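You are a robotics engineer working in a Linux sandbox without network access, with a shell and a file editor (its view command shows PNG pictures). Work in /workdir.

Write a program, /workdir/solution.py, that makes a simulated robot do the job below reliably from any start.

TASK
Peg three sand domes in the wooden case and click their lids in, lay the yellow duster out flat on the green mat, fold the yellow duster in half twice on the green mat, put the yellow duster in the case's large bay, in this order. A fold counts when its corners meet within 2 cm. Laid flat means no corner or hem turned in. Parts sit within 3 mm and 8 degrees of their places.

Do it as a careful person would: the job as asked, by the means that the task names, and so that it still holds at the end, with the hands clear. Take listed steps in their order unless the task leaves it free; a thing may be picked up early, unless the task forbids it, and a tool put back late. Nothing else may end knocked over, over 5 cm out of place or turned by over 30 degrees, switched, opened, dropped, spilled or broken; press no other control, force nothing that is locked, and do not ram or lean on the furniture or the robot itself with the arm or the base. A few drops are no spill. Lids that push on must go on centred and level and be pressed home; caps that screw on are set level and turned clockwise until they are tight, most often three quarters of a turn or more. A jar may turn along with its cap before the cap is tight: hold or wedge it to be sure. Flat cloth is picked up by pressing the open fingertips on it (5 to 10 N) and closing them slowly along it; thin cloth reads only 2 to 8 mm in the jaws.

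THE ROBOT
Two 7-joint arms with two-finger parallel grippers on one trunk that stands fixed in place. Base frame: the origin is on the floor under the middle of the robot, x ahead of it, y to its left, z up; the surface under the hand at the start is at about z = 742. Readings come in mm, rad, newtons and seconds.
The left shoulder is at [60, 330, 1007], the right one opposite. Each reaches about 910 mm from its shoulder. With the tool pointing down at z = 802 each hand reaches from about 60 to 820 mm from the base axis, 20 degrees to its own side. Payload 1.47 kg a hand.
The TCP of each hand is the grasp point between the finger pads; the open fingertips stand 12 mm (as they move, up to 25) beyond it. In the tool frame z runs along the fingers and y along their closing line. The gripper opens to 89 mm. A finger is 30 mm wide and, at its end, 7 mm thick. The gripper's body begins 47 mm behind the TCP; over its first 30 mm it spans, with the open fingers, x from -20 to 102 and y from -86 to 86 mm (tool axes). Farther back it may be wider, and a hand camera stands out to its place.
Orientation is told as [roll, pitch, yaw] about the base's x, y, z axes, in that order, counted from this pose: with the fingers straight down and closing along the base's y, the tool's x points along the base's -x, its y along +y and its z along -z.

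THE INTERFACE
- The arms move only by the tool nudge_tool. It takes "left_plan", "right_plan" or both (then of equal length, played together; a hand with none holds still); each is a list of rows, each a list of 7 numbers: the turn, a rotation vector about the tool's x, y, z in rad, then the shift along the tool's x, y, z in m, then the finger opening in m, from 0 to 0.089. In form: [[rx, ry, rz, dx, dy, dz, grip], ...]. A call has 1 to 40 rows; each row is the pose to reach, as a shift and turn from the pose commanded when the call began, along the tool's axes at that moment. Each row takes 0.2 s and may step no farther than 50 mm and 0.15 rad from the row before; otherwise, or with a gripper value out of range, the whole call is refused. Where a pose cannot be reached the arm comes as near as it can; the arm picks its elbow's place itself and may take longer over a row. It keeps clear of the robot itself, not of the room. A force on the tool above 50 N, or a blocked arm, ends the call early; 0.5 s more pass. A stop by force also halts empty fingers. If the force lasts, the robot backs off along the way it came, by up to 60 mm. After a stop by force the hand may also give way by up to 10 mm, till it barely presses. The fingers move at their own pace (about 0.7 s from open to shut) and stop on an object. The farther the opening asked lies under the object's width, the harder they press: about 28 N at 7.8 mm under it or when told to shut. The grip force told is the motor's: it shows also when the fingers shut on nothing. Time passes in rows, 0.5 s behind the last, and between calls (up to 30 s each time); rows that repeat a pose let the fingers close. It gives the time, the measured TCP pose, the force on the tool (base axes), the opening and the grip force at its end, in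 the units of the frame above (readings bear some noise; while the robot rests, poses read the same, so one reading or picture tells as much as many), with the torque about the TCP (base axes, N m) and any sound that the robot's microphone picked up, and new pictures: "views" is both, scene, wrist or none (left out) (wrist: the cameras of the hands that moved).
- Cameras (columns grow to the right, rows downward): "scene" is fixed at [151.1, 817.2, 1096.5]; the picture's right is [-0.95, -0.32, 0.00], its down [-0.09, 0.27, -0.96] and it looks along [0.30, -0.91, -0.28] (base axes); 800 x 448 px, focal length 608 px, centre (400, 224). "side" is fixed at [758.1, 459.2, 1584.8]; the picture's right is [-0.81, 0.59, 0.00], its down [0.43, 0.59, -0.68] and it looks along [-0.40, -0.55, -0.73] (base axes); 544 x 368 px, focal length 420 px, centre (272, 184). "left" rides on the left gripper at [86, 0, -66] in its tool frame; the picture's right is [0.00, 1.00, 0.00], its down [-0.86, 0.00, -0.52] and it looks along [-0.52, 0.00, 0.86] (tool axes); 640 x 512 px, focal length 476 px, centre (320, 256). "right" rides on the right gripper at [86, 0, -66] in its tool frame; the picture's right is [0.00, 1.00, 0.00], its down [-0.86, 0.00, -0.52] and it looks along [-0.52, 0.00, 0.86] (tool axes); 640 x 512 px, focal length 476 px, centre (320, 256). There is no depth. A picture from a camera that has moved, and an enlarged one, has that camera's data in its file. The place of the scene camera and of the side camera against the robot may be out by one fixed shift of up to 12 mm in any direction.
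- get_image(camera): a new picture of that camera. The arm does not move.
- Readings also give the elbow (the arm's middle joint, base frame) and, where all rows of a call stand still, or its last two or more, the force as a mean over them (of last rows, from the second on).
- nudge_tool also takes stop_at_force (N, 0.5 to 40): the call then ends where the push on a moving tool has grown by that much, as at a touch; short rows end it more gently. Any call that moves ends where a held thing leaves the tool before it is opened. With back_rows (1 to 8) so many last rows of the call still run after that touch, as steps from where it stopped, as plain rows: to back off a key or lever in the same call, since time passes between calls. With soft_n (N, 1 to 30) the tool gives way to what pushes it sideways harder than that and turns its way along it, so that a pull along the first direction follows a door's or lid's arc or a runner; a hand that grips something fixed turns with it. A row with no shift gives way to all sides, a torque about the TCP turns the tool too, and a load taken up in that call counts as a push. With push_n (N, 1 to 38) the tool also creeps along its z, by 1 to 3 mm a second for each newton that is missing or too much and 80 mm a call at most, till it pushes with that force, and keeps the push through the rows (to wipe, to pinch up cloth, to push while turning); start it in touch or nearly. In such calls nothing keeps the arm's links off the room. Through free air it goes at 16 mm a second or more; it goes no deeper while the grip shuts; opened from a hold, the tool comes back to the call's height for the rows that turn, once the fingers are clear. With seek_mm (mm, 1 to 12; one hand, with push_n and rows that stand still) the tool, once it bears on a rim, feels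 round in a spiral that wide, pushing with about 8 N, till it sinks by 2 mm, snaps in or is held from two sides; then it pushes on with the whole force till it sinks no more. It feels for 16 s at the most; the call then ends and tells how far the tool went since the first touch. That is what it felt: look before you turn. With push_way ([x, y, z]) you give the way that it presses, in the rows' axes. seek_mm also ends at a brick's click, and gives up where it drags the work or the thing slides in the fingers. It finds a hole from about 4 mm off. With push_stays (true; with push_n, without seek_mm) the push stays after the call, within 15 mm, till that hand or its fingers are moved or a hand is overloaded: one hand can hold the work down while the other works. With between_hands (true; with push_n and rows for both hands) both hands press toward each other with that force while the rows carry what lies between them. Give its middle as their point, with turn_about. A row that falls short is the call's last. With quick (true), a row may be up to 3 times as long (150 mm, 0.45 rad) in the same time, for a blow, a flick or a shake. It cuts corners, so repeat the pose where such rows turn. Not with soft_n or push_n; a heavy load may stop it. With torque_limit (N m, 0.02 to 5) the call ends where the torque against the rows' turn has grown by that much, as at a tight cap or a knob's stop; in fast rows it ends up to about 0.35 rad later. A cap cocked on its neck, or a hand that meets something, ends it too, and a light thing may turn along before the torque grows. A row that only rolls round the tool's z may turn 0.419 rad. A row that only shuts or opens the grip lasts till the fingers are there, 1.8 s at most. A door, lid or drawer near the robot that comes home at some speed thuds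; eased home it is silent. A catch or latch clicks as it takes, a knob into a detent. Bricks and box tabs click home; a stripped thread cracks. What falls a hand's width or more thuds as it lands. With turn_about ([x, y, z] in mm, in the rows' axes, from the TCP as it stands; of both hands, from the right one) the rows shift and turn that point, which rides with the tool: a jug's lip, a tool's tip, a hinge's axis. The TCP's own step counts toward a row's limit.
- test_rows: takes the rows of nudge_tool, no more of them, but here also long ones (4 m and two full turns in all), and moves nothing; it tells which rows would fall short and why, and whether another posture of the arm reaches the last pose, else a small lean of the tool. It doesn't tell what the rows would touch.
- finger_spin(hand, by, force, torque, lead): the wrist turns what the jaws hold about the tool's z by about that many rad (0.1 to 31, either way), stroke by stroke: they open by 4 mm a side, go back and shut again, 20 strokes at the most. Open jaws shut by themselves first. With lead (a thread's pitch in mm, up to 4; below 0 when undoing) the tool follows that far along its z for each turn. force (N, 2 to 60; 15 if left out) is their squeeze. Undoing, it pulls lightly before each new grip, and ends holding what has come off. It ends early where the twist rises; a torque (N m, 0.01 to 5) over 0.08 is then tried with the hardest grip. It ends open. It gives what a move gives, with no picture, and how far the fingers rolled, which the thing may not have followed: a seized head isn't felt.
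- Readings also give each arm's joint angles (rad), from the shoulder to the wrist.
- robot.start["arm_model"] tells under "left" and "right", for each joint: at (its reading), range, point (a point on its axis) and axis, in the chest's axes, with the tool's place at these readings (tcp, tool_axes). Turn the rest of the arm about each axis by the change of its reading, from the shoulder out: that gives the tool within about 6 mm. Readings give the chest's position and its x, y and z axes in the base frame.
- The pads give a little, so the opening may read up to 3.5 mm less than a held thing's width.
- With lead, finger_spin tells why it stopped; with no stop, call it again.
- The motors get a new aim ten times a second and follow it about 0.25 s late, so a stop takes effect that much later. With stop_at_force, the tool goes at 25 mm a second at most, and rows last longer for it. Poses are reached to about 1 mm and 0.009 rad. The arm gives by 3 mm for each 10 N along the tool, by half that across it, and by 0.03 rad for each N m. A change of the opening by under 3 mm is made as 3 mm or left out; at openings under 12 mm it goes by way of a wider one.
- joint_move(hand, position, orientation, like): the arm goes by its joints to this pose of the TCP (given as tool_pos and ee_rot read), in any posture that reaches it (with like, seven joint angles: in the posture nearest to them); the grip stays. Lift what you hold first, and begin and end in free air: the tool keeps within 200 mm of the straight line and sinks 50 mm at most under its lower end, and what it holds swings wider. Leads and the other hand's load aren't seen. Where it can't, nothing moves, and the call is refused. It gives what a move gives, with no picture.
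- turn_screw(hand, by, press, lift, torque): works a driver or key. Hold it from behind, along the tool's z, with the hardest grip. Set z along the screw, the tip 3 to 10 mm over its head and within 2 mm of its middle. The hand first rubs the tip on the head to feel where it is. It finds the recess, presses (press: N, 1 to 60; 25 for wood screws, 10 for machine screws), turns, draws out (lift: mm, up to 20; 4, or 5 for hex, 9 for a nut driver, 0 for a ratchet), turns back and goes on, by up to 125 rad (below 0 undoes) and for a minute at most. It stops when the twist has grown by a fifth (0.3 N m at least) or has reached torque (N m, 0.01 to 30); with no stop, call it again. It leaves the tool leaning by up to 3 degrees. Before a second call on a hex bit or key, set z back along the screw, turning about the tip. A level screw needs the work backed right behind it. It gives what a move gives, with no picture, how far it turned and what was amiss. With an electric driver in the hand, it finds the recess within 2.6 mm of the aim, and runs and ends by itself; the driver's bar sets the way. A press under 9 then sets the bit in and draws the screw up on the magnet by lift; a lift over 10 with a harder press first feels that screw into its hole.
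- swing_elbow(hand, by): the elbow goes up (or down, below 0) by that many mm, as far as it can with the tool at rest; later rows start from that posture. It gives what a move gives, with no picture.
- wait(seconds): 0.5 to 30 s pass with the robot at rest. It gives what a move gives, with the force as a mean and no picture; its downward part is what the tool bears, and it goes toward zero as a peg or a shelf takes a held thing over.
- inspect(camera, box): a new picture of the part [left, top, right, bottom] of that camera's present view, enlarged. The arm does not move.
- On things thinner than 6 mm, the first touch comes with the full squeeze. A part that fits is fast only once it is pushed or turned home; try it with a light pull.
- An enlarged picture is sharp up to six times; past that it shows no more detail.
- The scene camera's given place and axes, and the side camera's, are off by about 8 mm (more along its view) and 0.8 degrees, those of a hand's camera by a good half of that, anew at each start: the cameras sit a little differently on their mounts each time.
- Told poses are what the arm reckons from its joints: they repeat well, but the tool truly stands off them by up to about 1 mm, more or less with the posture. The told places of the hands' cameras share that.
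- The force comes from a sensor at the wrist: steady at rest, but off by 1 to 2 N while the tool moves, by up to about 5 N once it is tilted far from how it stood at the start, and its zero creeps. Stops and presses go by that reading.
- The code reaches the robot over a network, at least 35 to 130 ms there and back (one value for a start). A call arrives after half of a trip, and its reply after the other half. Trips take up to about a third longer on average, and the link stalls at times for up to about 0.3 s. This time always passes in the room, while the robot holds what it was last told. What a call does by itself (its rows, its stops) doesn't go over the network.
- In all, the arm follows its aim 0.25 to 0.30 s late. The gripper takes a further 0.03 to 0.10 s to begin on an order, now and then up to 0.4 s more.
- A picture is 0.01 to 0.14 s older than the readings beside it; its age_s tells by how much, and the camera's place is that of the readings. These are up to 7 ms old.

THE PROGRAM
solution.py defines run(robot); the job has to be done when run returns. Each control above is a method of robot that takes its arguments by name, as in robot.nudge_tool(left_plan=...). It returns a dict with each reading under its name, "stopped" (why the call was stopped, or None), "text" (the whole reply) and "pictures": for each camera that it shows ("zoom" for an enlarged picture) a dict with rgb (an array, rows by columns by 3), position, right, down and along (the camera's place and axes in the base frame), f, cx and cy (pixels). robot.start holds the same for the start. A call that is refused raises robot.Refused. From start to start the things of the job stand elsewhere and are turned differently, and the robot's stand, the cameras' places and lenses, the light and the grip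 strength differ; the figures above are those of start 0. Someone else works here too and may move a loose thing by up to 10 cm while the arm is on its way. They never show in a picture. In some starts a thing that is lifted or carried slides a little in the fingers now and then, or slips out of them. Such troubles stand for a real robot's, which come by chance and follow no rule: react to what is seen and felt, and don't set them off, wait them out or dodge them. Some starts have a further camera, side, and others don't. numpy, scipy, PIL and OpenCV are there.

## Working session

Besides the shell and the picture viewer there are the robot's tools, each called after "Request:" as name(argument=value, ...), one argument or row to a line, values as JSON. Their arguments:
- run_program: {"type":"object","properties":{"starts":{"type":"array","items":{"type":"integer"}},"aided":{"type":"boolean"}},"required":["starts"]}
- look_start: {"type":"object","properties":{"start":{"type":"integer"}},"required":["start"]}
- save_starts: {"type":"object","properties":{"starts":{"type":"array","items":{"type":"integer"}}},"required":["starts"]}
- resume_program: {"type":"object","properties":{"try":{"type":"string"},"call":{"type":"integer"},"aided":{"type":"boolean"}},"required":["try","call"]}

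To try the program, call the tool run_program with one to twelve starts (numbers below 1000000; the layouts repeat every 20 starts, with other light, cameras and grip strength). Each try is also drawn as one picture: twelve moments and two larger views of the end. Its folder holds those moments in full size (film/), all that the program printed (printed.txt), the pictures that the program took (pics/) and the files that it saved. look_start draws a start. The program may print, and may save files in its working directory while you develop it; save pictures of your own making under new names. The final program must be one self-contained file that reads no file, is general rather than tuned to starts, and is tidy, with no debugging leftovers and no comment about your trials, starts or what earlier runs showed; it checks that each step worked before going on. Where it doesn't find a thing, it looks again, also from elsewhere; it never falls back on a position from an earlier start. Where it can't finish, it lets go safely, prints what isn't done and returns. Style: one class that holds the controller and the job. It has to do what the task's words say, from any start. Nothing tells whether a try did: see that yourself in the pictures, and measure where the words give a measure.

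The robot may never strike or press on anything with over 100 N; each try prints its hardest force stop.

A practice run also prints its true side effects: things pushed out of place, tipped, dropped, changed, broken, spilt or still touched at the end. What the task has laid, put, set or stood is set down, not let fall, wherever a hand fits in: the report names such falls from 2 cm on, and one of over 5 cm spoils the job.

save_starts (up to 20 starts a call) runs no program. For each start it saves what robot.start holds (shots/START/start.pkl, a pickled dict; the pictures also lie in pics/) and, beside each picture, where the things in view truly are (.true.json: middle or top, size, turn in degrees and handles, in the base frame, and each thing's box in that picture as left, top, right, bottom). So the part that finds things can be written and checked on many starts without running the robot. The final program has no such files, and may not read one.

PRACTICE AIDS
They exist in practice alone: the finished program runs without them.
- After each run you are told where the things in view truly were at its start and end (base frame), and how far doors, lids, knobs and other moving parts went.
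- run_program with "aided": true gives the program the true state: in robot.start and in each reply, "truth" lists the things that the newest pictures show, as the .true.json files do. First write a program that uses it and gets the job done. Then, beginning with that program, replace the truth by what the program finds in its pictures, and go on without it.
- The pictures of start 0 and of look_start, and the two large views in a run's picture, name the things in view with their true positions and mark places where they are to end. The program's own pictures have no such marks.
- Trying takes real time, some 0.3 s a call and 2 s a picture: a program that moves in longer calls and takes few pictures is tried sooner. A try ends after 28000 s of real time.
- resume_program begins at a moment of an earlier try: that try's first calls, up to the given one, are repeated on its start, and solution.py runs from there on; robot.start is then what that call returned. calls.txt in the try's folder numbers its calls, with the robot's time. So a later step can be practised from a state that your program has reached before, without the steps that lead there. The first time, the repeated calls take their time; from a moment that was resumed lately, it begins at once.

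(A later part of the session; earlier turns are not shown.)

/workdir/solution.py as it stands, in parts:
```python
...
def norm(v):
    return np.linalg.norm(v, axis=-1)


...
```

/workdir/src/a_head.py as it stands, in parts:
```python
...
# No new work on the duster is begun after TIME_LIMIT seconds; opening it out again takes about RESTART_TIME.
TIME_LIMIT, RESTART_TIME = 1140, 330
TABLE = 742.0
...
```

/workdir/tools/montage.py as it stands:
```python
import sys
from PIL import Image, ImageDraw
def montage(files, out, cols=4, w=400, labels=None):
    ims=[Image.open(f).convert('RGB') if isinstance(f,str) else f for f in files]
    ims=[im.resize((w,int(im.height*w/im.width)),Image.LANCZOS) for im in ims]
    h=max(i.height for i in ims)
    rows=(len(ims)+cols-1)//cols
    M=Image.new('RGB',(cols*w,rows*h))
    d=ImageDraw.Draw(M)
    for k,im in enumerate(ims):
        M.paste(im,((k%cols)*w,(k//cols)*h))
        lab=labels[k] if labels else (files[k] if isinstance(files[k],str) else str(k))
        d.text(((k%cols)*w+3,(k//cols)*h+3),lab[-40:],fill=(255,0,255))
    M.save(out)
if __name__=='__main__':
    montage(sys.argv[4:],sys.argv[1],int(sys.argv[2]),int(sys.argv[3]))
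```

Request:
run_program(
  starts=[300,302,304,305,307,309,310,312,313,316,318,319],
  aided=false,
)

```text
start 300: the program ran to its end; ended at 1143 s after 668 calls; force stops 1, the hardest at 60 N; side effects: none; picture: runs/061_start300/film.png
truly, at the start (base frame, mm): collared sand dome middle [306.0, 269.0, 768.0], turned -93.0 degrees; collared sand dome middle [374.0, 266.0, 768.0], turned -93.0 degrees; collared sand dome middle [450.0, 255.0, 768.0], turned -39.0 degrees; cast lid middle [303.0, 211.0, 756.0], turned -93.0 degrees; cast lid middle [246.0, 292.0, 748.0], turned -35.0 degrees; cast lid middle [448.0, 198.0, 756.0], turned -23.0 degrees; yellow duster middle [467.0, -279.0, 761.0], its own corners [[425.0, -302.0, 743.0], [341.0, -322.0, 744.0], [506.0, -220.0, 775.0], [587.0, -269.0, 743.0]], 21% lying open; green mat top [591.0, 10.0, 742.0], turned -90.0 degrees; case's large bay top [427.0, 50.0, 748.0], turned -90.0 degrees; wooden case middle [390.0, 50.0, 754.0], turned -90.0 degrees; dome board middle [372.0, 242.0, 746.0], turned -93.0 degrees
truly, at the end (base frame, mm): collared sand dome middle [278.0, 50.0, 766.0], turned -120.0 degrees; collared sand dome middle [278.0, 118.0, 766.0], turned -82.0 degrees; collared sand dome middle [278.0, -18.0, 766.0], turned 45.0 degrees; cast lid middle [278.0, 50.0, 785.0], turned -63.0 degrees; cast lid middle [278.0, -18.0, 785.0], turned -24.0 degrees; cast lid middle [278.0, 118.0, 785.0], turned -10.0 degrees; yellow duster middle [513.0, -279.0, 744.0], its own corners [[627.0, -78.0, 748.0], [342.0, -164.0, 762.0], [399.0, -480.0, 743.0], [663.0, -383.0, 743.0]], 98% lying open; green mat top [591.0, 10.0, 742.0], turned -90.0 degrees; case's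 large bay top [427.0, 50.0, 748.0], turned -90.0 degrees; dome board middle [372.0, 242.0, 746.0], turned -93.0 degrees; wooden case middle [390.0, 50.0, 754.0], turned -90.0 degrees
Trying again, as stopped in row 2 (left hand): the held thing left the tool; the commanded pose is now the measured one.
Trying again, as stopped in row 11 (left hand): the held thing left the tool; the commanded pose is now the measured one.
Trying again, as stopped in row 3 (left hand): the force on the tool passed its limit at 60 N (the readings are from after the stop); the commanded pose is now the measured one.
The duster lies flat after 642 s.
Folded once: its outline is off by 7 mm.
Beginning anew, as the duster is not folded square.
Not done: flatten, fold and stow the duster (the duster does not come flat).

start 302: the program ran to its end; ended at 1101 s after 639 calls; force stops 0; side effects: none; picture: runs/061_start302/film.png
truly, at the start (base frame, mm): collared sand dome middle [261.0, 416.0, 765.0], turned 168.0 degrees; collared sand dome middle [332.0, 307.0, 768.0], turned 1.0 degrees; collared sand dome middle [414.0, 415.0, 766.0], turned -168.0 degrees; cast lid middle [261.0, 273.0, 748.0], turned 48.0 degrees; cast lid middle [338.0, 418.0, 748.0], turned -129.0 degrees; cast lid middle [398.0, 358.0, 756.0], turned 4.0 degrees; yellow duster middle [512.0, -211.0, 762.0], its own corners [[482.0, -251.0, 743.0], [385.0, -237.0, 751.0], [594.0, -178.0, 758.0], [651.0, -202.0, 743.0]], 25% lying open; green mat top [592.0, 110.0, 742.0], turned -90.0 degrees; case's large bay top [427.0, 150.0, 748.0], turned -90.0 degrees; wooden case middle [390.0, 150.0, 754.0], turned -90.0 degrees; dome board middle [355.0, 350.0, 746.0], turned -90.0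 degrees
truly, at the end (base frame, mm): collared sand dome middle [278.0, 82.0, 766.0], turned 145.0 degrees; collared sand dome middle [278.0, 150.0, 766.0], turned 1.0 degrees; collared sand dome middle [278.0, 218.0, 766.0], turned 137.0 degrees; cast lid middle [278.0, 218.0, 785.0], turned -8.0 degrees; cast lid middle [278.0, 82.0, 785.0], turned 143.0 degrees; cast lid middle [278.0, 150.0, 785.0], turned -3.0 degrees; yellow duster middle [431.0, 148.0, 754.0], its own corners [[510.0, 226.0, 749.0], [505.0, 226.0, 751.0], [508.0, 230.0, 750.0], [474.0, 220.0, 749.0]], 25% lying open; green mat top [592.0, 110.0, 742.0], turned -90.0 degrees; case's large bay top [427.0, 150.0, 748.0], turned -90.0 degrees; dome board middle [355.0, 350.0, 746.0], turned -90.0 degrees; wooden case middle [390.0, 149.0, 754.0], turned -90.0 degrees
Trying again, as the fingers met something beside a lid.
The duster lies flat after 576 s.
Folded once: its outline is off by 32 mm.
Beginning anew, as the duster's corners do not meet.
The duster lies flat after 899 s.
Folded once: its outline is off by 5 mm.
Folded twice: its outline is off by 3 mm.
In the bay: its outline is off by 13 mm.
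Not done: flatten, fold and stow the duster (it lies folded in the bay, but its corners may not meet).

start 304: the program ran to its end; ended at 1223 s after 711 calls; force stops 0; side effects: none; picture: runs/061_start304/film.png
truly, at the start (base frame, mm): collared sand dome middle [256.0, 309.0, 765.0], turned -124.0 degrees; collared sand dome middle [355.0, 274.0, 768.0], turned -90.0 degrees; collared sand dome middle [469.0, 269.0, 765.0], turned -32.0 degrees; cast lid middle [312.0, 216.0, 756.0], turned -46.0 degrees; cast lid middle [251.0, 188.0, 748.0], turned 120.0 degrees; cast lid middle [352.0, 224.0, 756.0], turned 47.0 degrees; yellow duster middle [535.0, -333.0, 761.0], its own corners [[525.0, -357.0, 743.0], [410.0, -370.0, 752.0], [497.0, -377.0, 743.0], [664.0, -325.0, 743.0]], 30% lying open; green mat top [591.0, 10.0, 742.0], turned -90.0 degrees; case's large bay top [427.0, 50.0, 748.0], turned -90.0 degrees; wooden case middle [390.0, 50.0, 754.0], turned -90.0 degrees; dome board middle [355.0, 250.0, 746.0], turned -90.0 degrees
truly, at the end (base frame, mm): collared sand dome middle [278.0, -18.0, 766.0], turned -130.0 degrees; collared sand dome middle [278.0, 50.0, 766.0], turned -84.0 degrees; collared sand dome middle [278.0, 118.0, 766.0], turned -21.0 degrees; cast lid middle [278.0, 50.0, 785.0], turned -24.0 degrees; cast lid middle [278.0, -18.0, 786.0], turned -124.0 degrees; cast lid middle [278.0, 118.0, 785.0], turned 70.0 degrees; yellow duster middle [452.0, 57.0, 756.0], its own corners [[515.0, 115.0, 749.0], [487.0, 119.0, 749.0], [528.0, 138.0, 751.0], [514.0, 130.0, 758.0]], 24% lying open; green mat top [591.0, 10.0, 742.0], turned -90.0 degrees; case's large bay top [427.0, 50.0, 748.0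], turned -90.0 degrees; dome board middle [355.0, 250.0, 746.0], turned -90.0 degrees; wooden case middle [390.0, 50.0, 754.0], turned -90.0 degrees
Trying again, as the lid sits askew in the fingers.
The duster lies flat after 965 s.
Folded once: its outline is off by 6 mm.
Folded twice: its outline is off by 10 mm.
Not done: flatten, fold and stow the duster (the duster hangs over the rim of the bay).

start 305: the program ran to its end; ended at 907 s after 512 calls; force stops 0; side effects: none; picture: runs/061_start305/film.png
truly, at the start (base frame, mm): collared sand dome middle [361.0, 405.0, 768.0], turned 87.0 degrees; collared sand dome middle [435.0, 383.0, 768.0], turned -93.0 degrees; collared sand dome middle [551.0, 392.0, 765.0], turned -152.0 degrees; cast lid middle [428.0, 290.0, 748.0], turned -68.0 degrees; cast lid middle [481.0, 289.0, 748.0], turned -16.0 degrees; cast lid middle [552.0, 339.0, 748.0], turned 91.0 degrees; yellow duster middle [568.0, -235.0, 763.0], its own corners [[549.0, -263.0, 743.0], [436.0, -246.0, 748.0], [679.0, -235.0, 760.0], [686.0, -261.0, 744.0]], 24% lying open; green mat top [691.0, 110.0, 742.0], turned -90.0 degrees; case's large bay top [527.0, 150.0, 748.0], turned -90.0 degrees; wooden case middle [490.0, 150.0, 754.0], turned -90.0 degrees; dome board middle [433.0, 392.0, 746.0], turned -107.0 degrees
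truly, at the end (base frame, mm): collared sand dome middle [378.0, 150.0, 766.0], turned 71.0 degrees; collared sand dome middle [378.0, 82.0, 766.0], turned -98.0 degrees; collared sand dome middle [378.0, 218.0, 766.0], turned -160.0 degrees; cast lid middle [378.0, 218.0, 785.0], turned 9.0 degrees; cast lid middle [378.0, 150.0, 785.0], turned 56.0 degrees; cast lid middle [378.0, 82.0, 785.0], turned 91.0 degrees; yellow duster middle [603.0, -163.0, 747.0], its own corners [[454.0, -72.0, 759.0], [452.0, -114.0, 753.0], [770.0, -109.0, 747.0], [780.0, -116.0, 743.0]], 46% lying open; green mat top [691.0, 110.0, 742.0], turned -90.0 degrees; case's large bay top [527.0, 150.0, 748.0], turned -90.0 degrees; dome board middle [433.0, 392.0, 746.0], turned -107.0 degrees; wooden case middle [490.0, 150.0, 754.0], turned -90.0 degrees
The duster lies flat after 734 s.
Folded once: its outline is off by 13 mm.
Beginning anew, as the duster's corners do not meet.
The duster lies flat after 870 s.
Not done: flatten, fold and stow the duster (the duster is not folded square).

start 307: the program ran to its end; ended at 1229 s after 701 calls; force stops 0; side effects: none; picture: runs/061_start307/film.png
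truly, at the start (base frame, mm): collared sand dome middle [330.0, 351.0, 766.0], turned 127.0 degrees; collared sand dome middle [435.0, 337.0, 768.0], turned -83.0 degrees; collared sand dome middle [502.0, 345.0, 768.0], turned -83.0 degrees; cast lid middle [443.0, 287.0, 756.0], turned -38.0 degrees; cast lid middle [385.0, 239.0, 748.0], turned 68.0 degrees; cast lid middle [488.0, 271.0, 756.0], turned 146.0 degrees; yellow duster middle [572.0, -232.0, 767.0], its own corners [[560.0, -264.0, 743.0], [462.0, -276.0, 752.0], [550.0, -240.0, 800.0], [705.0, -206.0, 743.0]], 23% lying open; green mat top [641.0, 60.0, 742.0], turned -90.0 degrees; case's large bay top [477.0, 100.0, 748.0], turned -90.0 degrees; wooden case middle [440.0, 100.0, 754.0], turned -90.0 degrees; dome board middle [437.0, 313.0, 746.0], turned -83.0 degrees
truly, at the end (base frame, mm): collared sand dome middle [328.0, 32.0, 766.0], turned 150.0 degrees; collared sand dome middle [328.0, 100.0, 766.0], turned -84.0 degrees; collared sand dome middle [328.0, 168.0, 766.0], turned -84.0 degrees; cast lid middle [328.0, 168.0, 785.0], turned -32.0 degrees; cast lid middle [328.0, 32.0, 785.0], turned 149.0 degrees; cast lid middle [328.0, 100.0, 785.0], turned 149.0 degrees; yellow duster middle [489.0, 97.0, 754.0], its own corners [[574.0, 165.0, 753.0], [552.0, 167.0, 751.0], [573.0, 171.0, 753.0], [557.0, 154.0, 761.0]], 25% lying open; green mat top [641.0, 60.0, 742.0], turned -90.0 degrees; case's large bay top [477.0, 100.0, 748.0], turned -90.0 degrees; dome board middle [437.0, 313.0, 746.0], turned -83.0 degrees; wooden case middle [440.0, 100.0, 754.0], turned -90.0 degrees
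Trying again, as stopped in row 1 (right hand): the held thing left the tool; the commanded pose is now the measured one.
The duster lies flat after 1007 s.
Folded once: its outline is off by 10 mm.
Folded twice: its outline is off by 12 mm.
In the bay: its outline is off by 10 mm.
Done: the domes are pegged, their lids are in, and the folded duster lies in the large bay.

start 309: the program ran to its end; ended at 1078 s after 677 calls; force stops 0; side effects: none; picture: runs/061_start309/film.png
truly, at the start (base frame, mm): collared sand dome middle [247.0, 399.0, 765.0], turned -72.0 degrees; collared sand dome middle [387.0, 418.0, 765.0], turned 94.0 degrees; collared sand dome middle [452.0, 333.0, 768.0], turned 135.0 degrees; cast lid middle [241.0, 308.0, 748.0], turned -22.0 degrees; cast lid middle [382.0, 355.0, 756.0], turned -175.0 degrees; cast lid middle [305.0, 360.0, 756.0], turned -171.0 degrees; yellow duster middle [525.0, -189.0, 764.0], its own corners [[491.0, -193.0, 743.0], [405.0, -155.0, 761.0], [576.0, -141.0, 785.0], [635.0, -256.0, 743.0]], 25% lying open; green mat top [591.0, 110.0, 742.0], turned -90.0 degrees; case's large bay top [427.0, 150.0, 748.0], turned -90.0 degrees; wooden case middle [390.0, 150.0, 754.0], turned -90.0 degrees; dome board middle [355.0, 350.0, 746.0], turned -90.0 degrees
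truly, at the end (base frame, mm): collared sand dome middle [278.0, 82.0, 766.0], turned -71.0 degrees; collared sand dome middle [278.0, 150.0, 766.0], turned 15.0 degrees; collared sand dome middle [278.0, 218.0, 766.0], turned 73.0 degrees; cast lid middle [278.0, 82.0, 785.0], turned -12.0 degrees; cast lid middle [278.0, 218.0, 785.0], turned 179.0 degrees; cast lid middle [278.0, 150.0, 786.0], turned -176.0 degrees; yellow duster middle [480.0, 160.0, 763.0], its own corners [[535.0, 232.0, 765.0], [510.0, 221.0, 749.0], [494.0, 187.0, 761.0], [519.0, 132.0, 769.0]], 25% lying open; green mat top [591.0, 110.0, 742.0], turned -90.0 degrees; case's large bay top [427.0, 150.0, 748.0], turned -90.0 degrees; dome board middle [355.0, 350.0, 746.0], turned -90.0 degrees; wooden case middle [390.0, 150.0, 754.0], turned -90.0 degrees
Trying again, as a lid does not go in.
The duster lies flat after 833 s.
Folded once: its outline is off by 18 mm.
Folded twice: its outline is off by 17 mm.
Not done: flatten, fold and stow the duster (the duster is not folded square).

start 310: the program ran to its end; ended at 1179 s after 685 calls; force stops 0; side effects: none; picture: runs/061_start310/film.png
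truly, at the start (base frame, mm): collared sand dome middle [356.0, 420.0, 765.0], turned -86.0 degrees; collared sand dome middle [419.0, 390.0, 768.0], turned -152.0 degrees; collared sand dome middle [495.0, 363.0, 768.0], turned -95.0 degrees; cast lid middle [519.0, 317.0, 756.0], turned 47.0 degrees; cast lid middle [393.0, 318.0, 756.0], turned 170.0 degrees; cast lid middle [458.0, 290.0, 756.0], turned 87.0 degrees; yellow duster middle [649.0, -226.0, 763.0], its own corners [[624.0, -245.0, 743.0], [529.0, -251.0, 743.0], [751.0, -256.0, 787.0], [768.0, -246.0, 743.0]], 26% lying open; green mat top [691.0, 110.0, 742.0], turned -90.0 degrees; case's large bay top [527.0, 150.0, 748.0], turned -90.0 degrees; dome board middle [425.0, 344.0, 746.0], turned -95.0 degrees; wooden case middle [490.0, 150.0, 754.0], turned -90.0 degrees
truly, at the end (base frame, mm): collared sand dome middle [378.0, 82.0, 766.0], turned -59.0 degrees; collared sand dome middle [378.0, 218.0, 766.0], turned -163.0 degrees; collared sand dome middle [378.0, 150.0, 766.0], turned -95.0 degrees; cast lid middle [378.0, 82.0, 785.0], turned 47.0 degrees; cast lid middle [378.0, 218.0, 785.0], turned 168.0 degrees; cast lid middle [378.0, 150.0, 785.0], turned 158.0 degrees; yellow duster middle [565.0, -179.0, 746.0], its own corners [[717.0, -104.0, 745.0], [719.0, -105.0, 743.0], [396.0, -108.0, 747.0], [490.0, -135.0, 745.0]], 47% lying open; green mat top [691.0, 110.0, 742.0], turned -90.0 degrees; case's large bay top [527.0, 150.0, 748.0], turned -90.0 degrees; dome board middle [425.0, 344.0, 746.0], turned -95.0 degrees; wooden case middle [490.0, 150.0, 754.0], turned -90.0 degrees
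The duster lies flat after 705 s.
Beginning anew, as the lower corners do not lie out.
The duster lies flat after 1049 s.
Folded once: its outline is off by 13 mm.
Not done: flatten, fold and stow the duster (stopped in row 8 (right hand): the held thing left the tool; the commanded pose is now the measured one).

start 312: the program ran to its end; ended at 1001 s after 588 calls; force stops 0; side effects: none; picture: runs/061_start312/film.png
truly, at the start (base frame, mm): collared sand dome middle [248.0, 396.0, 768.0], turned 69.0 degrees; collared sand dome middle [337.0, 373.0, 768.0], turned -97.0 degrees; collared sand dome middle [453.0, 380.0, 765.0], turned -165.0 degrees; cast lid middle [243.0, 313.0, 756.0], turned 6.0 degrees; cast lid middle [285.0, 344.0, 756.0], turned 179.0 degrees; cast lid middle [420.0, 288.0, 756.0], turned 125.0 degrees; yellow duster middle [449.0, -225.0, 766.0], its own corners [[424.0, -237.0, 743.0], [345.0, -265.0, 766.0], [508.0, -204.0, 778.0], [586.0, -217.0, 743.0]], 25% lying open; green mat top [591.0, 110.0, 742.0], turned -90.0 degrees; case's large bay top [427.0, 150.0, 748.0], turned -90.0 degrees; wooden case middle [390.0, 150.0, 754.0], turned -90.0 degrees; dome board middle [334.0, 349.0, 746.0], turned -97.0 degrees
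truly, at the end (base frame, mm): collared sand dome middle [278.0, 150.0, 766.0], turned 52.0 degrees; collared sand dome middle [278.0, 82.0, 766.0], turned -108.0 degrees; collared sand dome middle [278.0, 218.0, 766.0], turned -172.0 degrees; cast lid middle [278.0, 150.0, 785.0], turned 11.0 degrees; cast lid middle [278.0, 218.0, 785.0], turned 171.0 degrees; cast lid middle [278.0, 82.0, 785.0], turned -163.0 degrees; yellow duster middle [436.0, 147.0, 758.0], its own corners [[416.0, 178.0, 751.0], [508.0, 217.0, 768.0], [507.0, 218.0, 749.0], [505.0, 200.0, 753.0]], 25% lying open; green mat top [591.0, 110.0, 742.0], turned -90.0 degrees; case's large bay top [427.0, 150.0, 748.0], turned -90.0 degrees; dome board middle [334.0, 349.0, 746.0], turned -97.0 degrees; wooden case middle [390.0, 150.0, 754.0], turned -90.0 degrees
The duster lies flat after 790 s.
Folded once: its outline is off by 19 mm.
Folded twice: its outline is off by 18 mm.
Not done: flatten, fold and stow the duster (the duster is not folded square).

start 313: the program ran to its end; ended at 798 s after 578 calls; force stops 0; side effects: none; picture: runs/061_start313/film.png
truly, at the start (base frame, mm): collared sand dome middle [369.0, 291.0, 768.0], turned 6.0 degrees; collared sand dome middle [368.0, 217.0, 768.0], turned -101.0 degrees; collared sand dome middle [553.0, 291.0, 768.0], turned 117.0 degrees; cast lid middle [561.0, 212.0, 749.0], turned 26.0 degrees; cast lid middle [471.0, 174.0, 748.0], turned -125.0 degrees; cast lid middle [434.0, 319.0, 748.0], turned 56.0 degrees; yellow duster middle [544.0, -340.0, 763.0], its own corners [[526.0, -365.0, 743.0], [427.0, -418.0, 757.0], [511.0, -357.0, 796.0], [676.0, -335.0, 744.0]], 28% lying open; green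 mat top [691.0, 10.0, 742.0], turned -90.0 degrees; case's large bay top [527.0, 50.0, 748.0], turned -90.0 degrees; wooden case middle [490.0, 50.0, 754.0], turned -90.0 degrees; dome board middle [455.0, 250.0, 746.0], turned -90.0 degrees
truly, at the end (base frame, mm): collared sand dome middle [378.0, 50.0, 766.0], turned 12.0 degrees; collared sand dome middle [378.0, -18.0, 766.0], turned -50.0 degrees; collared sand dome middle [378.0, 118.0, 766.0], turned 123.0 degrees; cast lid middle [378.0, 50.0, 785.0], turned 3.0 degrees; cast lid middle [471.0, 174.0, 748.0], turned -125.0 degrees; cast lid middle [378.0, -18.0, 785.0], turned 148.0 degrees; yellow duster middle [544.0, -340.0, 763.0], its own corners [[526.0, -365.0, 743.0], [427.0, -418.0, 757.0], [511.0, -357.0, 796.0], [676.0, -335.0, 744.0]], 28% lying open; green mat top [691.0, 10.0, 742.0], turned -90.0 degrees; case's large bay top [527.0, 50.0, 748.0], turned -90.0 degrees; dome board middle [455.0, 250.0, 746.0], turned -90.0 degrees; wooden case middle [490.0, 50.0, 754.0], turned -90.0 degrees
Trying again, as the fingers met something beside a lid.
Trying again, as the fingers met something beside a lid.
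Trying again, as the fingers met something beside a lid.
Trying again, as the fingers met something beside a lid.
Trying again, as the fingers met something beside a lid.
Trying again, as the lid sits askew in the fingers.
Trying again, as a lid does not go in.
Trying again, as a lid does not go in.
Trying again, as a lid does not go in.
Trying again, as the fingers met something beside a lid.
Trying again, as the fingers met something beside a lid.
Trying again, as the fingers met something beside a lid.
Trying again, as the fingers met something beside a lid.
Trying again, as the fingers met something beside a lid.
Trying again, as the fingers met something beside a lid.
Trying again, as the fingers met something beside a lid.
Trying again, as the fingers met something beside a lid.
Trying again, as the fingers met something beside a lid.
Not done: click the lids in; flatten, fold and stow the duster (2 of 3 lids are in place).

start 316: the program ran to its end; ended at 1351 s after 768 calls; force stops 0; side effects: none; picture: runs/061_start316/film.png
truly, at the start (base frame, mm): collared sand dome middle [353.0, 412.0, 765.0], turned -12.0 degrees; collared sand dome middle [494.0, 421.0, 765.0], turned 83.0 degrees; collared sand dome middle [574.0, 385.0, 765.0], turned 27.0 degrees; cast lid middle [347.0, 313.0, 748.0], turned -37.0 degrees; cast lid middle [462.0, 278.0, 748.0], turned -108.0 degrees; cast lid middle [554.0, 304.0, 756.0], turned 1.0 degrees; yellow duster middle [577.0, -243.0, 763.0], its own corners [[565.0, -259.0, 743.0], [457.0, -271.0, 753.0], [519.0, -285.0, 777.0], [701.0, -265.0, 744.0]], 30% lying open; green mat top [691.0, 110.0, 742.0], turned -90.0 degrees; case's large bay top [527.0, 150.0, 748.0], turned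 -90.0 degrees; wooden case middle [490.0, 150.0, 754.0], turned -90.0 degrees; dome board middle [459.0, 356.0, 746.0], turned -94.0 degrees
truly, at the end (base frame, mm): collared sand dome middle [377.0, 159.0, 766.0], turned -126.0 degrees; collared sand dome middle [375.0, 91.0, 766.0], turned 3.0 degrees; collared sand dome middle [378.0, 227.0, 766.0], turned 25.0 degrees; cast lid middle [375.0, 91.0, 785.0], turned -37.0 degrees; cast lid middle [377.0, 159.0, 785.0], turned -170.0 degrees; cast lid middle [378.0, 227.0, 785.0], turned 7.0 degrees; yellow duster middle [547.0, 179.0, 755.0], its own corners [[615.0, 257.0, 749.0], [592.0, 204.0, 754.0], [634.0, 259.0, 749.0], [608.0, 246.0, 755.0]], 27% lying open; green mat top [691.0, 110.0, 742.0], turned -90.0 degrees; case's large bay top [526.0, 156.0, 748.0], turned -91.0 degrees; dome board middle [459.0, 356.0, 746.0], turned -94.0 degrees; wooden case middle [489.0, 157.0, 754.0], turned -91.0 degrees
The duster lies flat after 1128 s.
Folded once: its outline is off by 16 mm.
Folded twice: its outline is off by 19 mm.
In the bay: its outline is off by 13 mm.
Not done: flatten, fold and stow the duster (it lies folded in the bay, but its corners may not meet).

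start 318: the program ran to its end; ended at 1222 s after 712 calls; force stops 0; side effects: none; picture: runs/061_start318/film.png
truly, at the start (base frame, mm): collared sand dome middle [399.0, 456.0, 765.0], turned -59.0 degrees; collared sand dome middle [609.0, 467.0, 765.0], turned -2.0 degrees; collared sand dome middle [622.0, 389.0, 765.0], turned -3.0 degrees; cast lid middle [505.0, 428.0, 756.0], turned -121.0 degrees; cast lid middle [411.0, 362.0, 756.0], turned 144.0 degrees; cast lid middle [529.0, 362.0, 756.0], turned 41.0 degrees; yellow duster middle [659.0, -152.0, 763.0], its own corners [[630.0, -166.0, 743.0], [532.0, -184.0, 762.0], [629.0, -158.0, 798.0], [790.0, -129.0, 743.0]], 24% lying open; green mat top [741.0, 160.0, 742.0], turned -90.0 degrees; case's large bay top [577.0, 200.0, 748.0], turned -90.0 degrees; wooden case middle [540.0, 200.0, 754.0], turned -90.0 degrees; dome board middle [508.0, 406.0, 746.0], turned -94.0 degrees
truly, at the end (base frame, mm): collared sand dome middle [431.0, 135.0, 766.0], turned -86.0 degrees; collared sand dome middle [430.0, 203.0, 766.0], turned -67.0 degrees; collared sand dome middle [428.0, 271.0, 766.0], turned -7.0 degrees; cast lid middle [428.0, 271.0, 785.0], turned 166.0 degrees; cast lid middle [431.0, 135.0, 785.0], turned 140.0 degrees; cast lid middle [430.0, 203.0, 785.0], turned 35.0 degrees; yellow duster middle [582.0, 212.0, 757.0], its own corners [[633.0, 311.0, 753.0], [578.0, 235.0, 757.0], [637.0, 315.0, 752.0], [632.0, 305.0, 749.0]], 24% lying open; green mat top [741.0, 160.0, 742.0], turned -90.0 degrees; case's large bay top [579.0, 206.0, 748.0], turned -89.0 degrees; dome board middle [508.0, 406.0, 746.0], turned -94.0 degrees; wooden case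 middle [542.0, 205.0, 754.0], turned -89.0 degrees
Trying again, as the lid sits askew in the fingers.
The duster lies flat after 964 s.
Folded once: its outline is off by 14 mm.
Folded twice: its outline is off by 16 mm.
In the bay: its outline is off by 15 mm.
Not done: flatten, fold and stow the duster (it lies folded in the bay, but its corners may not meet).

start 319: the program ran to its end; ended at 985 s after 581 calls; force stops 0; side effects: none; picture: runs/061_start319/film.png
truly, at the start (base frame, mm): collared sand dome middle [252.0, 276.0, 768.0], turned -88.0 degrees; collared sand dome middle [320.0, 278.0, 768.0], turned -88.0 degrees; collared sand dome middle [402.0, 323.0, 766.0], turned 36.0 degrees; cast lid middle [375.0, 251.0, 756.0], turned -58.0 degrees; cast lid middle [341.0, 236.0, 756.0], turned -151.0 degrees; cast lid middle [433.0, 176.0, 749.0], turned 117.0 degrees; yellow duster middle [475.0, -291.0, 766.0], its own corners [[445.0, -295.0, 743.0], [360.0, -302.0, 761.0], [527.0, -279.0, 771.0], [586.0, -325.0, 743.0]], 19% lying open; green mat top [591.0, 10.0, 742.0], turned -90.0 degrees; case's large bay top [427.0, 50.0, 748.0], turned -90.0 degrees; wooden case middle [390.0, 50.0, 754.0], turned -90.0 degrees; dome board middle [321.0, 254.0, 746.0], turned -88.0 degrees
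truly, at the end (base frame, mm): collared sand dome middle [278.0, 118.0, 766.0], turned -121.0 degrees; collared sand dome middle [278.0, 50.0, 766.0], turned -70.0 degrees; collared sand dome middle [278.0, -18.0, 766.0], turned 104.0 degrees; cast lid middle [278.0, 118.0, 785.0], turned -38.0 degrees; cast lid middle [278.0, 50.0, 785.0], turned -148.0 degrees; cast lid middle [278.0, -18.0, 785.0], turned -144.0 degrees; yellow duster middle [430.0, 46.0, 754.0], its own corners [[512.0, 126.0, 754.0], [511.0, 116.0, 761.0], [503.0, 119.0, 751.0], [504.0, 121.0, 753.0]], 26% lying open; green mat top [591.0, 10.0, 742.0], turned -90.0 degrees; case's large bay top [427.0, 50.0, 748.0], turned -90.0 degrees; dome board middle [321.0, 254.0, 746.0], turned -88.0 degrees; wooden case middle [390.0, 50.0, 754.0], turned -90.0 degrees
The duster lies flat after 697 s.
Beginning anew, as a pinch missed.
The duster lies flat after 777 s.
Folded once: its outline is off by 8 mm.
Folded twice: its outline is off by 10 mm.
In the bay: its outline is off by 15 mm.
Not done: flatten, fold and stow the duster (it lies folded in the bay, but its corners may not meet).
```

```bash
cd /workdir; cmp solution.py sol_061.py && echo "solution.py = the program that ran"; python3 - <<'E'
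import numpy as np
C={302:[[510,226,749],[505,226,751],[508,230,750],[474,220,749]],304:[[515,115,749],[487,119,749],[528,138,751],[514,130,758]],
307:[[574,165,753],[552,167,751],[573,171,753],[557,154,761]],309:[[535,232,765],[510,221,749],[494,187,761],[519,132,769]],
312:[[416,178,751],[508,217,768],[507,218,749],[505,200,753]],316:[[615,257,749],[592,204,754],[634,259,749],[608,246,755]],
318:[[633,311,753],[578,235,757],[637,315,752],[632,305,749]],319:[[512,126,754],[511,116,761],[503,119,751],[504,121,753]]}
for k,c in C.items():
    c=np.array(c,float); print(k,'widest corner gap %.0f mm'%np.linalg.norm(c[:,None]-c,axis=-1).max())
E
ls runs/061_start313 runs/061_start313/film | head -30; ls runs/061_start313/pics | wc -l; tail -12 runs/061_start313/calls.txt; python3 tools/montage.py /tmp/m.png 4 400 $(for s in 302 304 307 309 312 316 318 319; do ls runs/061_start$s/pics/*_left.png | tail -1; done)
```

```text
solution.py = the program that ran
302 widest corner gap 36 mm
304 widest corner gap 45 mm
307 widest corner gap 25 mm
309 widest corner gap 101 mm
312 widest corner gap 101 mm
316 widest corner gap 69 mm
318 widest corner gap 100 mm
319 widest corner gap 13 mm
runs/061_start313:
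calls.txt
film
film.png
pics
printed.txt
solution.py

runs/061_start313/film:
00_0s.png
01_39s.png
02_63s.png
03_100s.png
04_143s.png
05_201s.png
06_256s.png
07_354s.png
08_486s.png
09_632s.png
10_703s.png
11_798s.png
328
567 777.3 s get_image
568 781.9 s nudge_tool
569 782.0 s get_image
570 782.1 s inspect
571 785.3 s nudge_tool
572 785.4 s inspect
573 789.2 s nudge_tool
574 790.2 s nudge_tool
575 792.3 s nudge_tool
576 793.5 s nudge_tool
577 795.1 s nudge_tool
578 797.7 s nudge_tool
```

View /tmp/m.png

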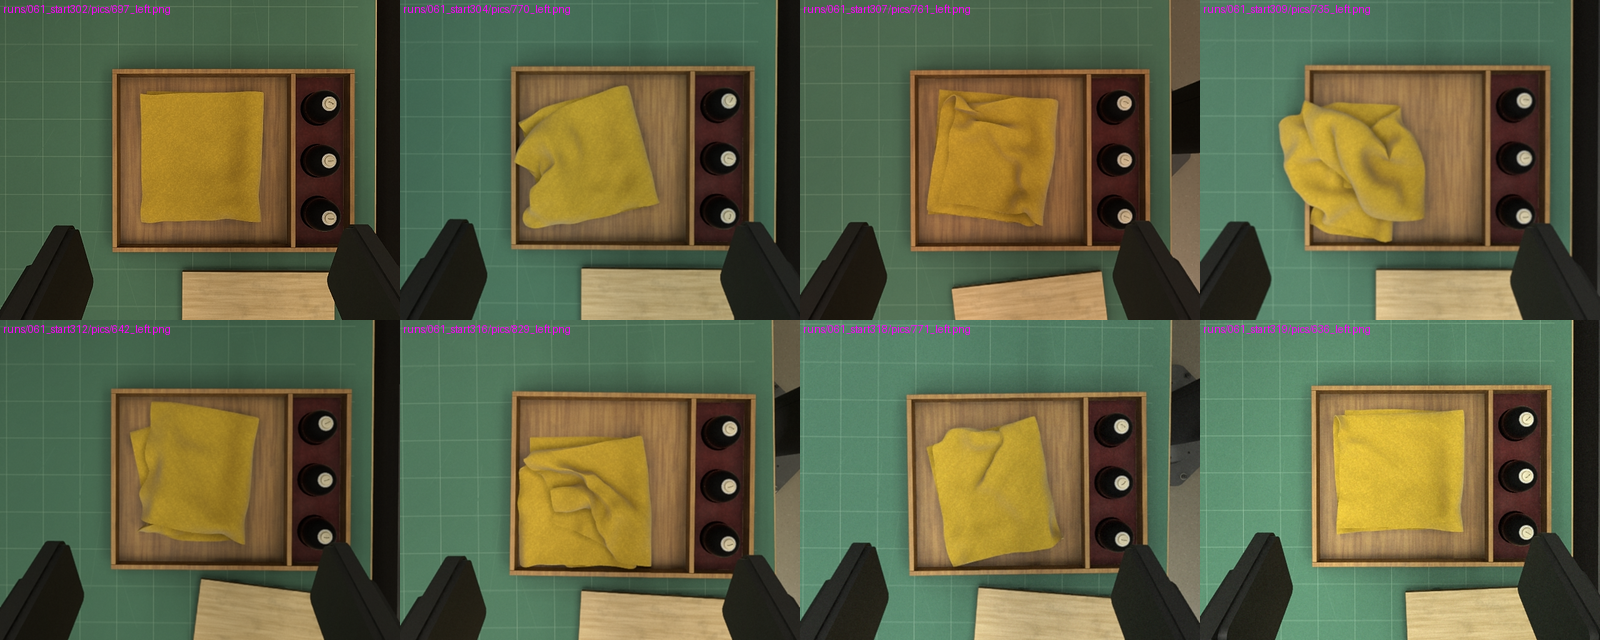

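```bash
cd /workdir; sed -i 's/^TIME_LIMIT, RESTART_TIME = 1140, 330$/TIME_LIMIT, RESTART_TIME = 4000, 330/' solution.py src/a_head.py; diff sol_061.py solution.py; python3 -c "import solution; print('imports', solution.TIME_LIMIT)"
```

```text
20c20
< TIME_LIMIT, RESTART_TIME = 1140, 330
---
> TIME_LIMIT, RESTART_TIME = 4000, 330
imports 4000
```

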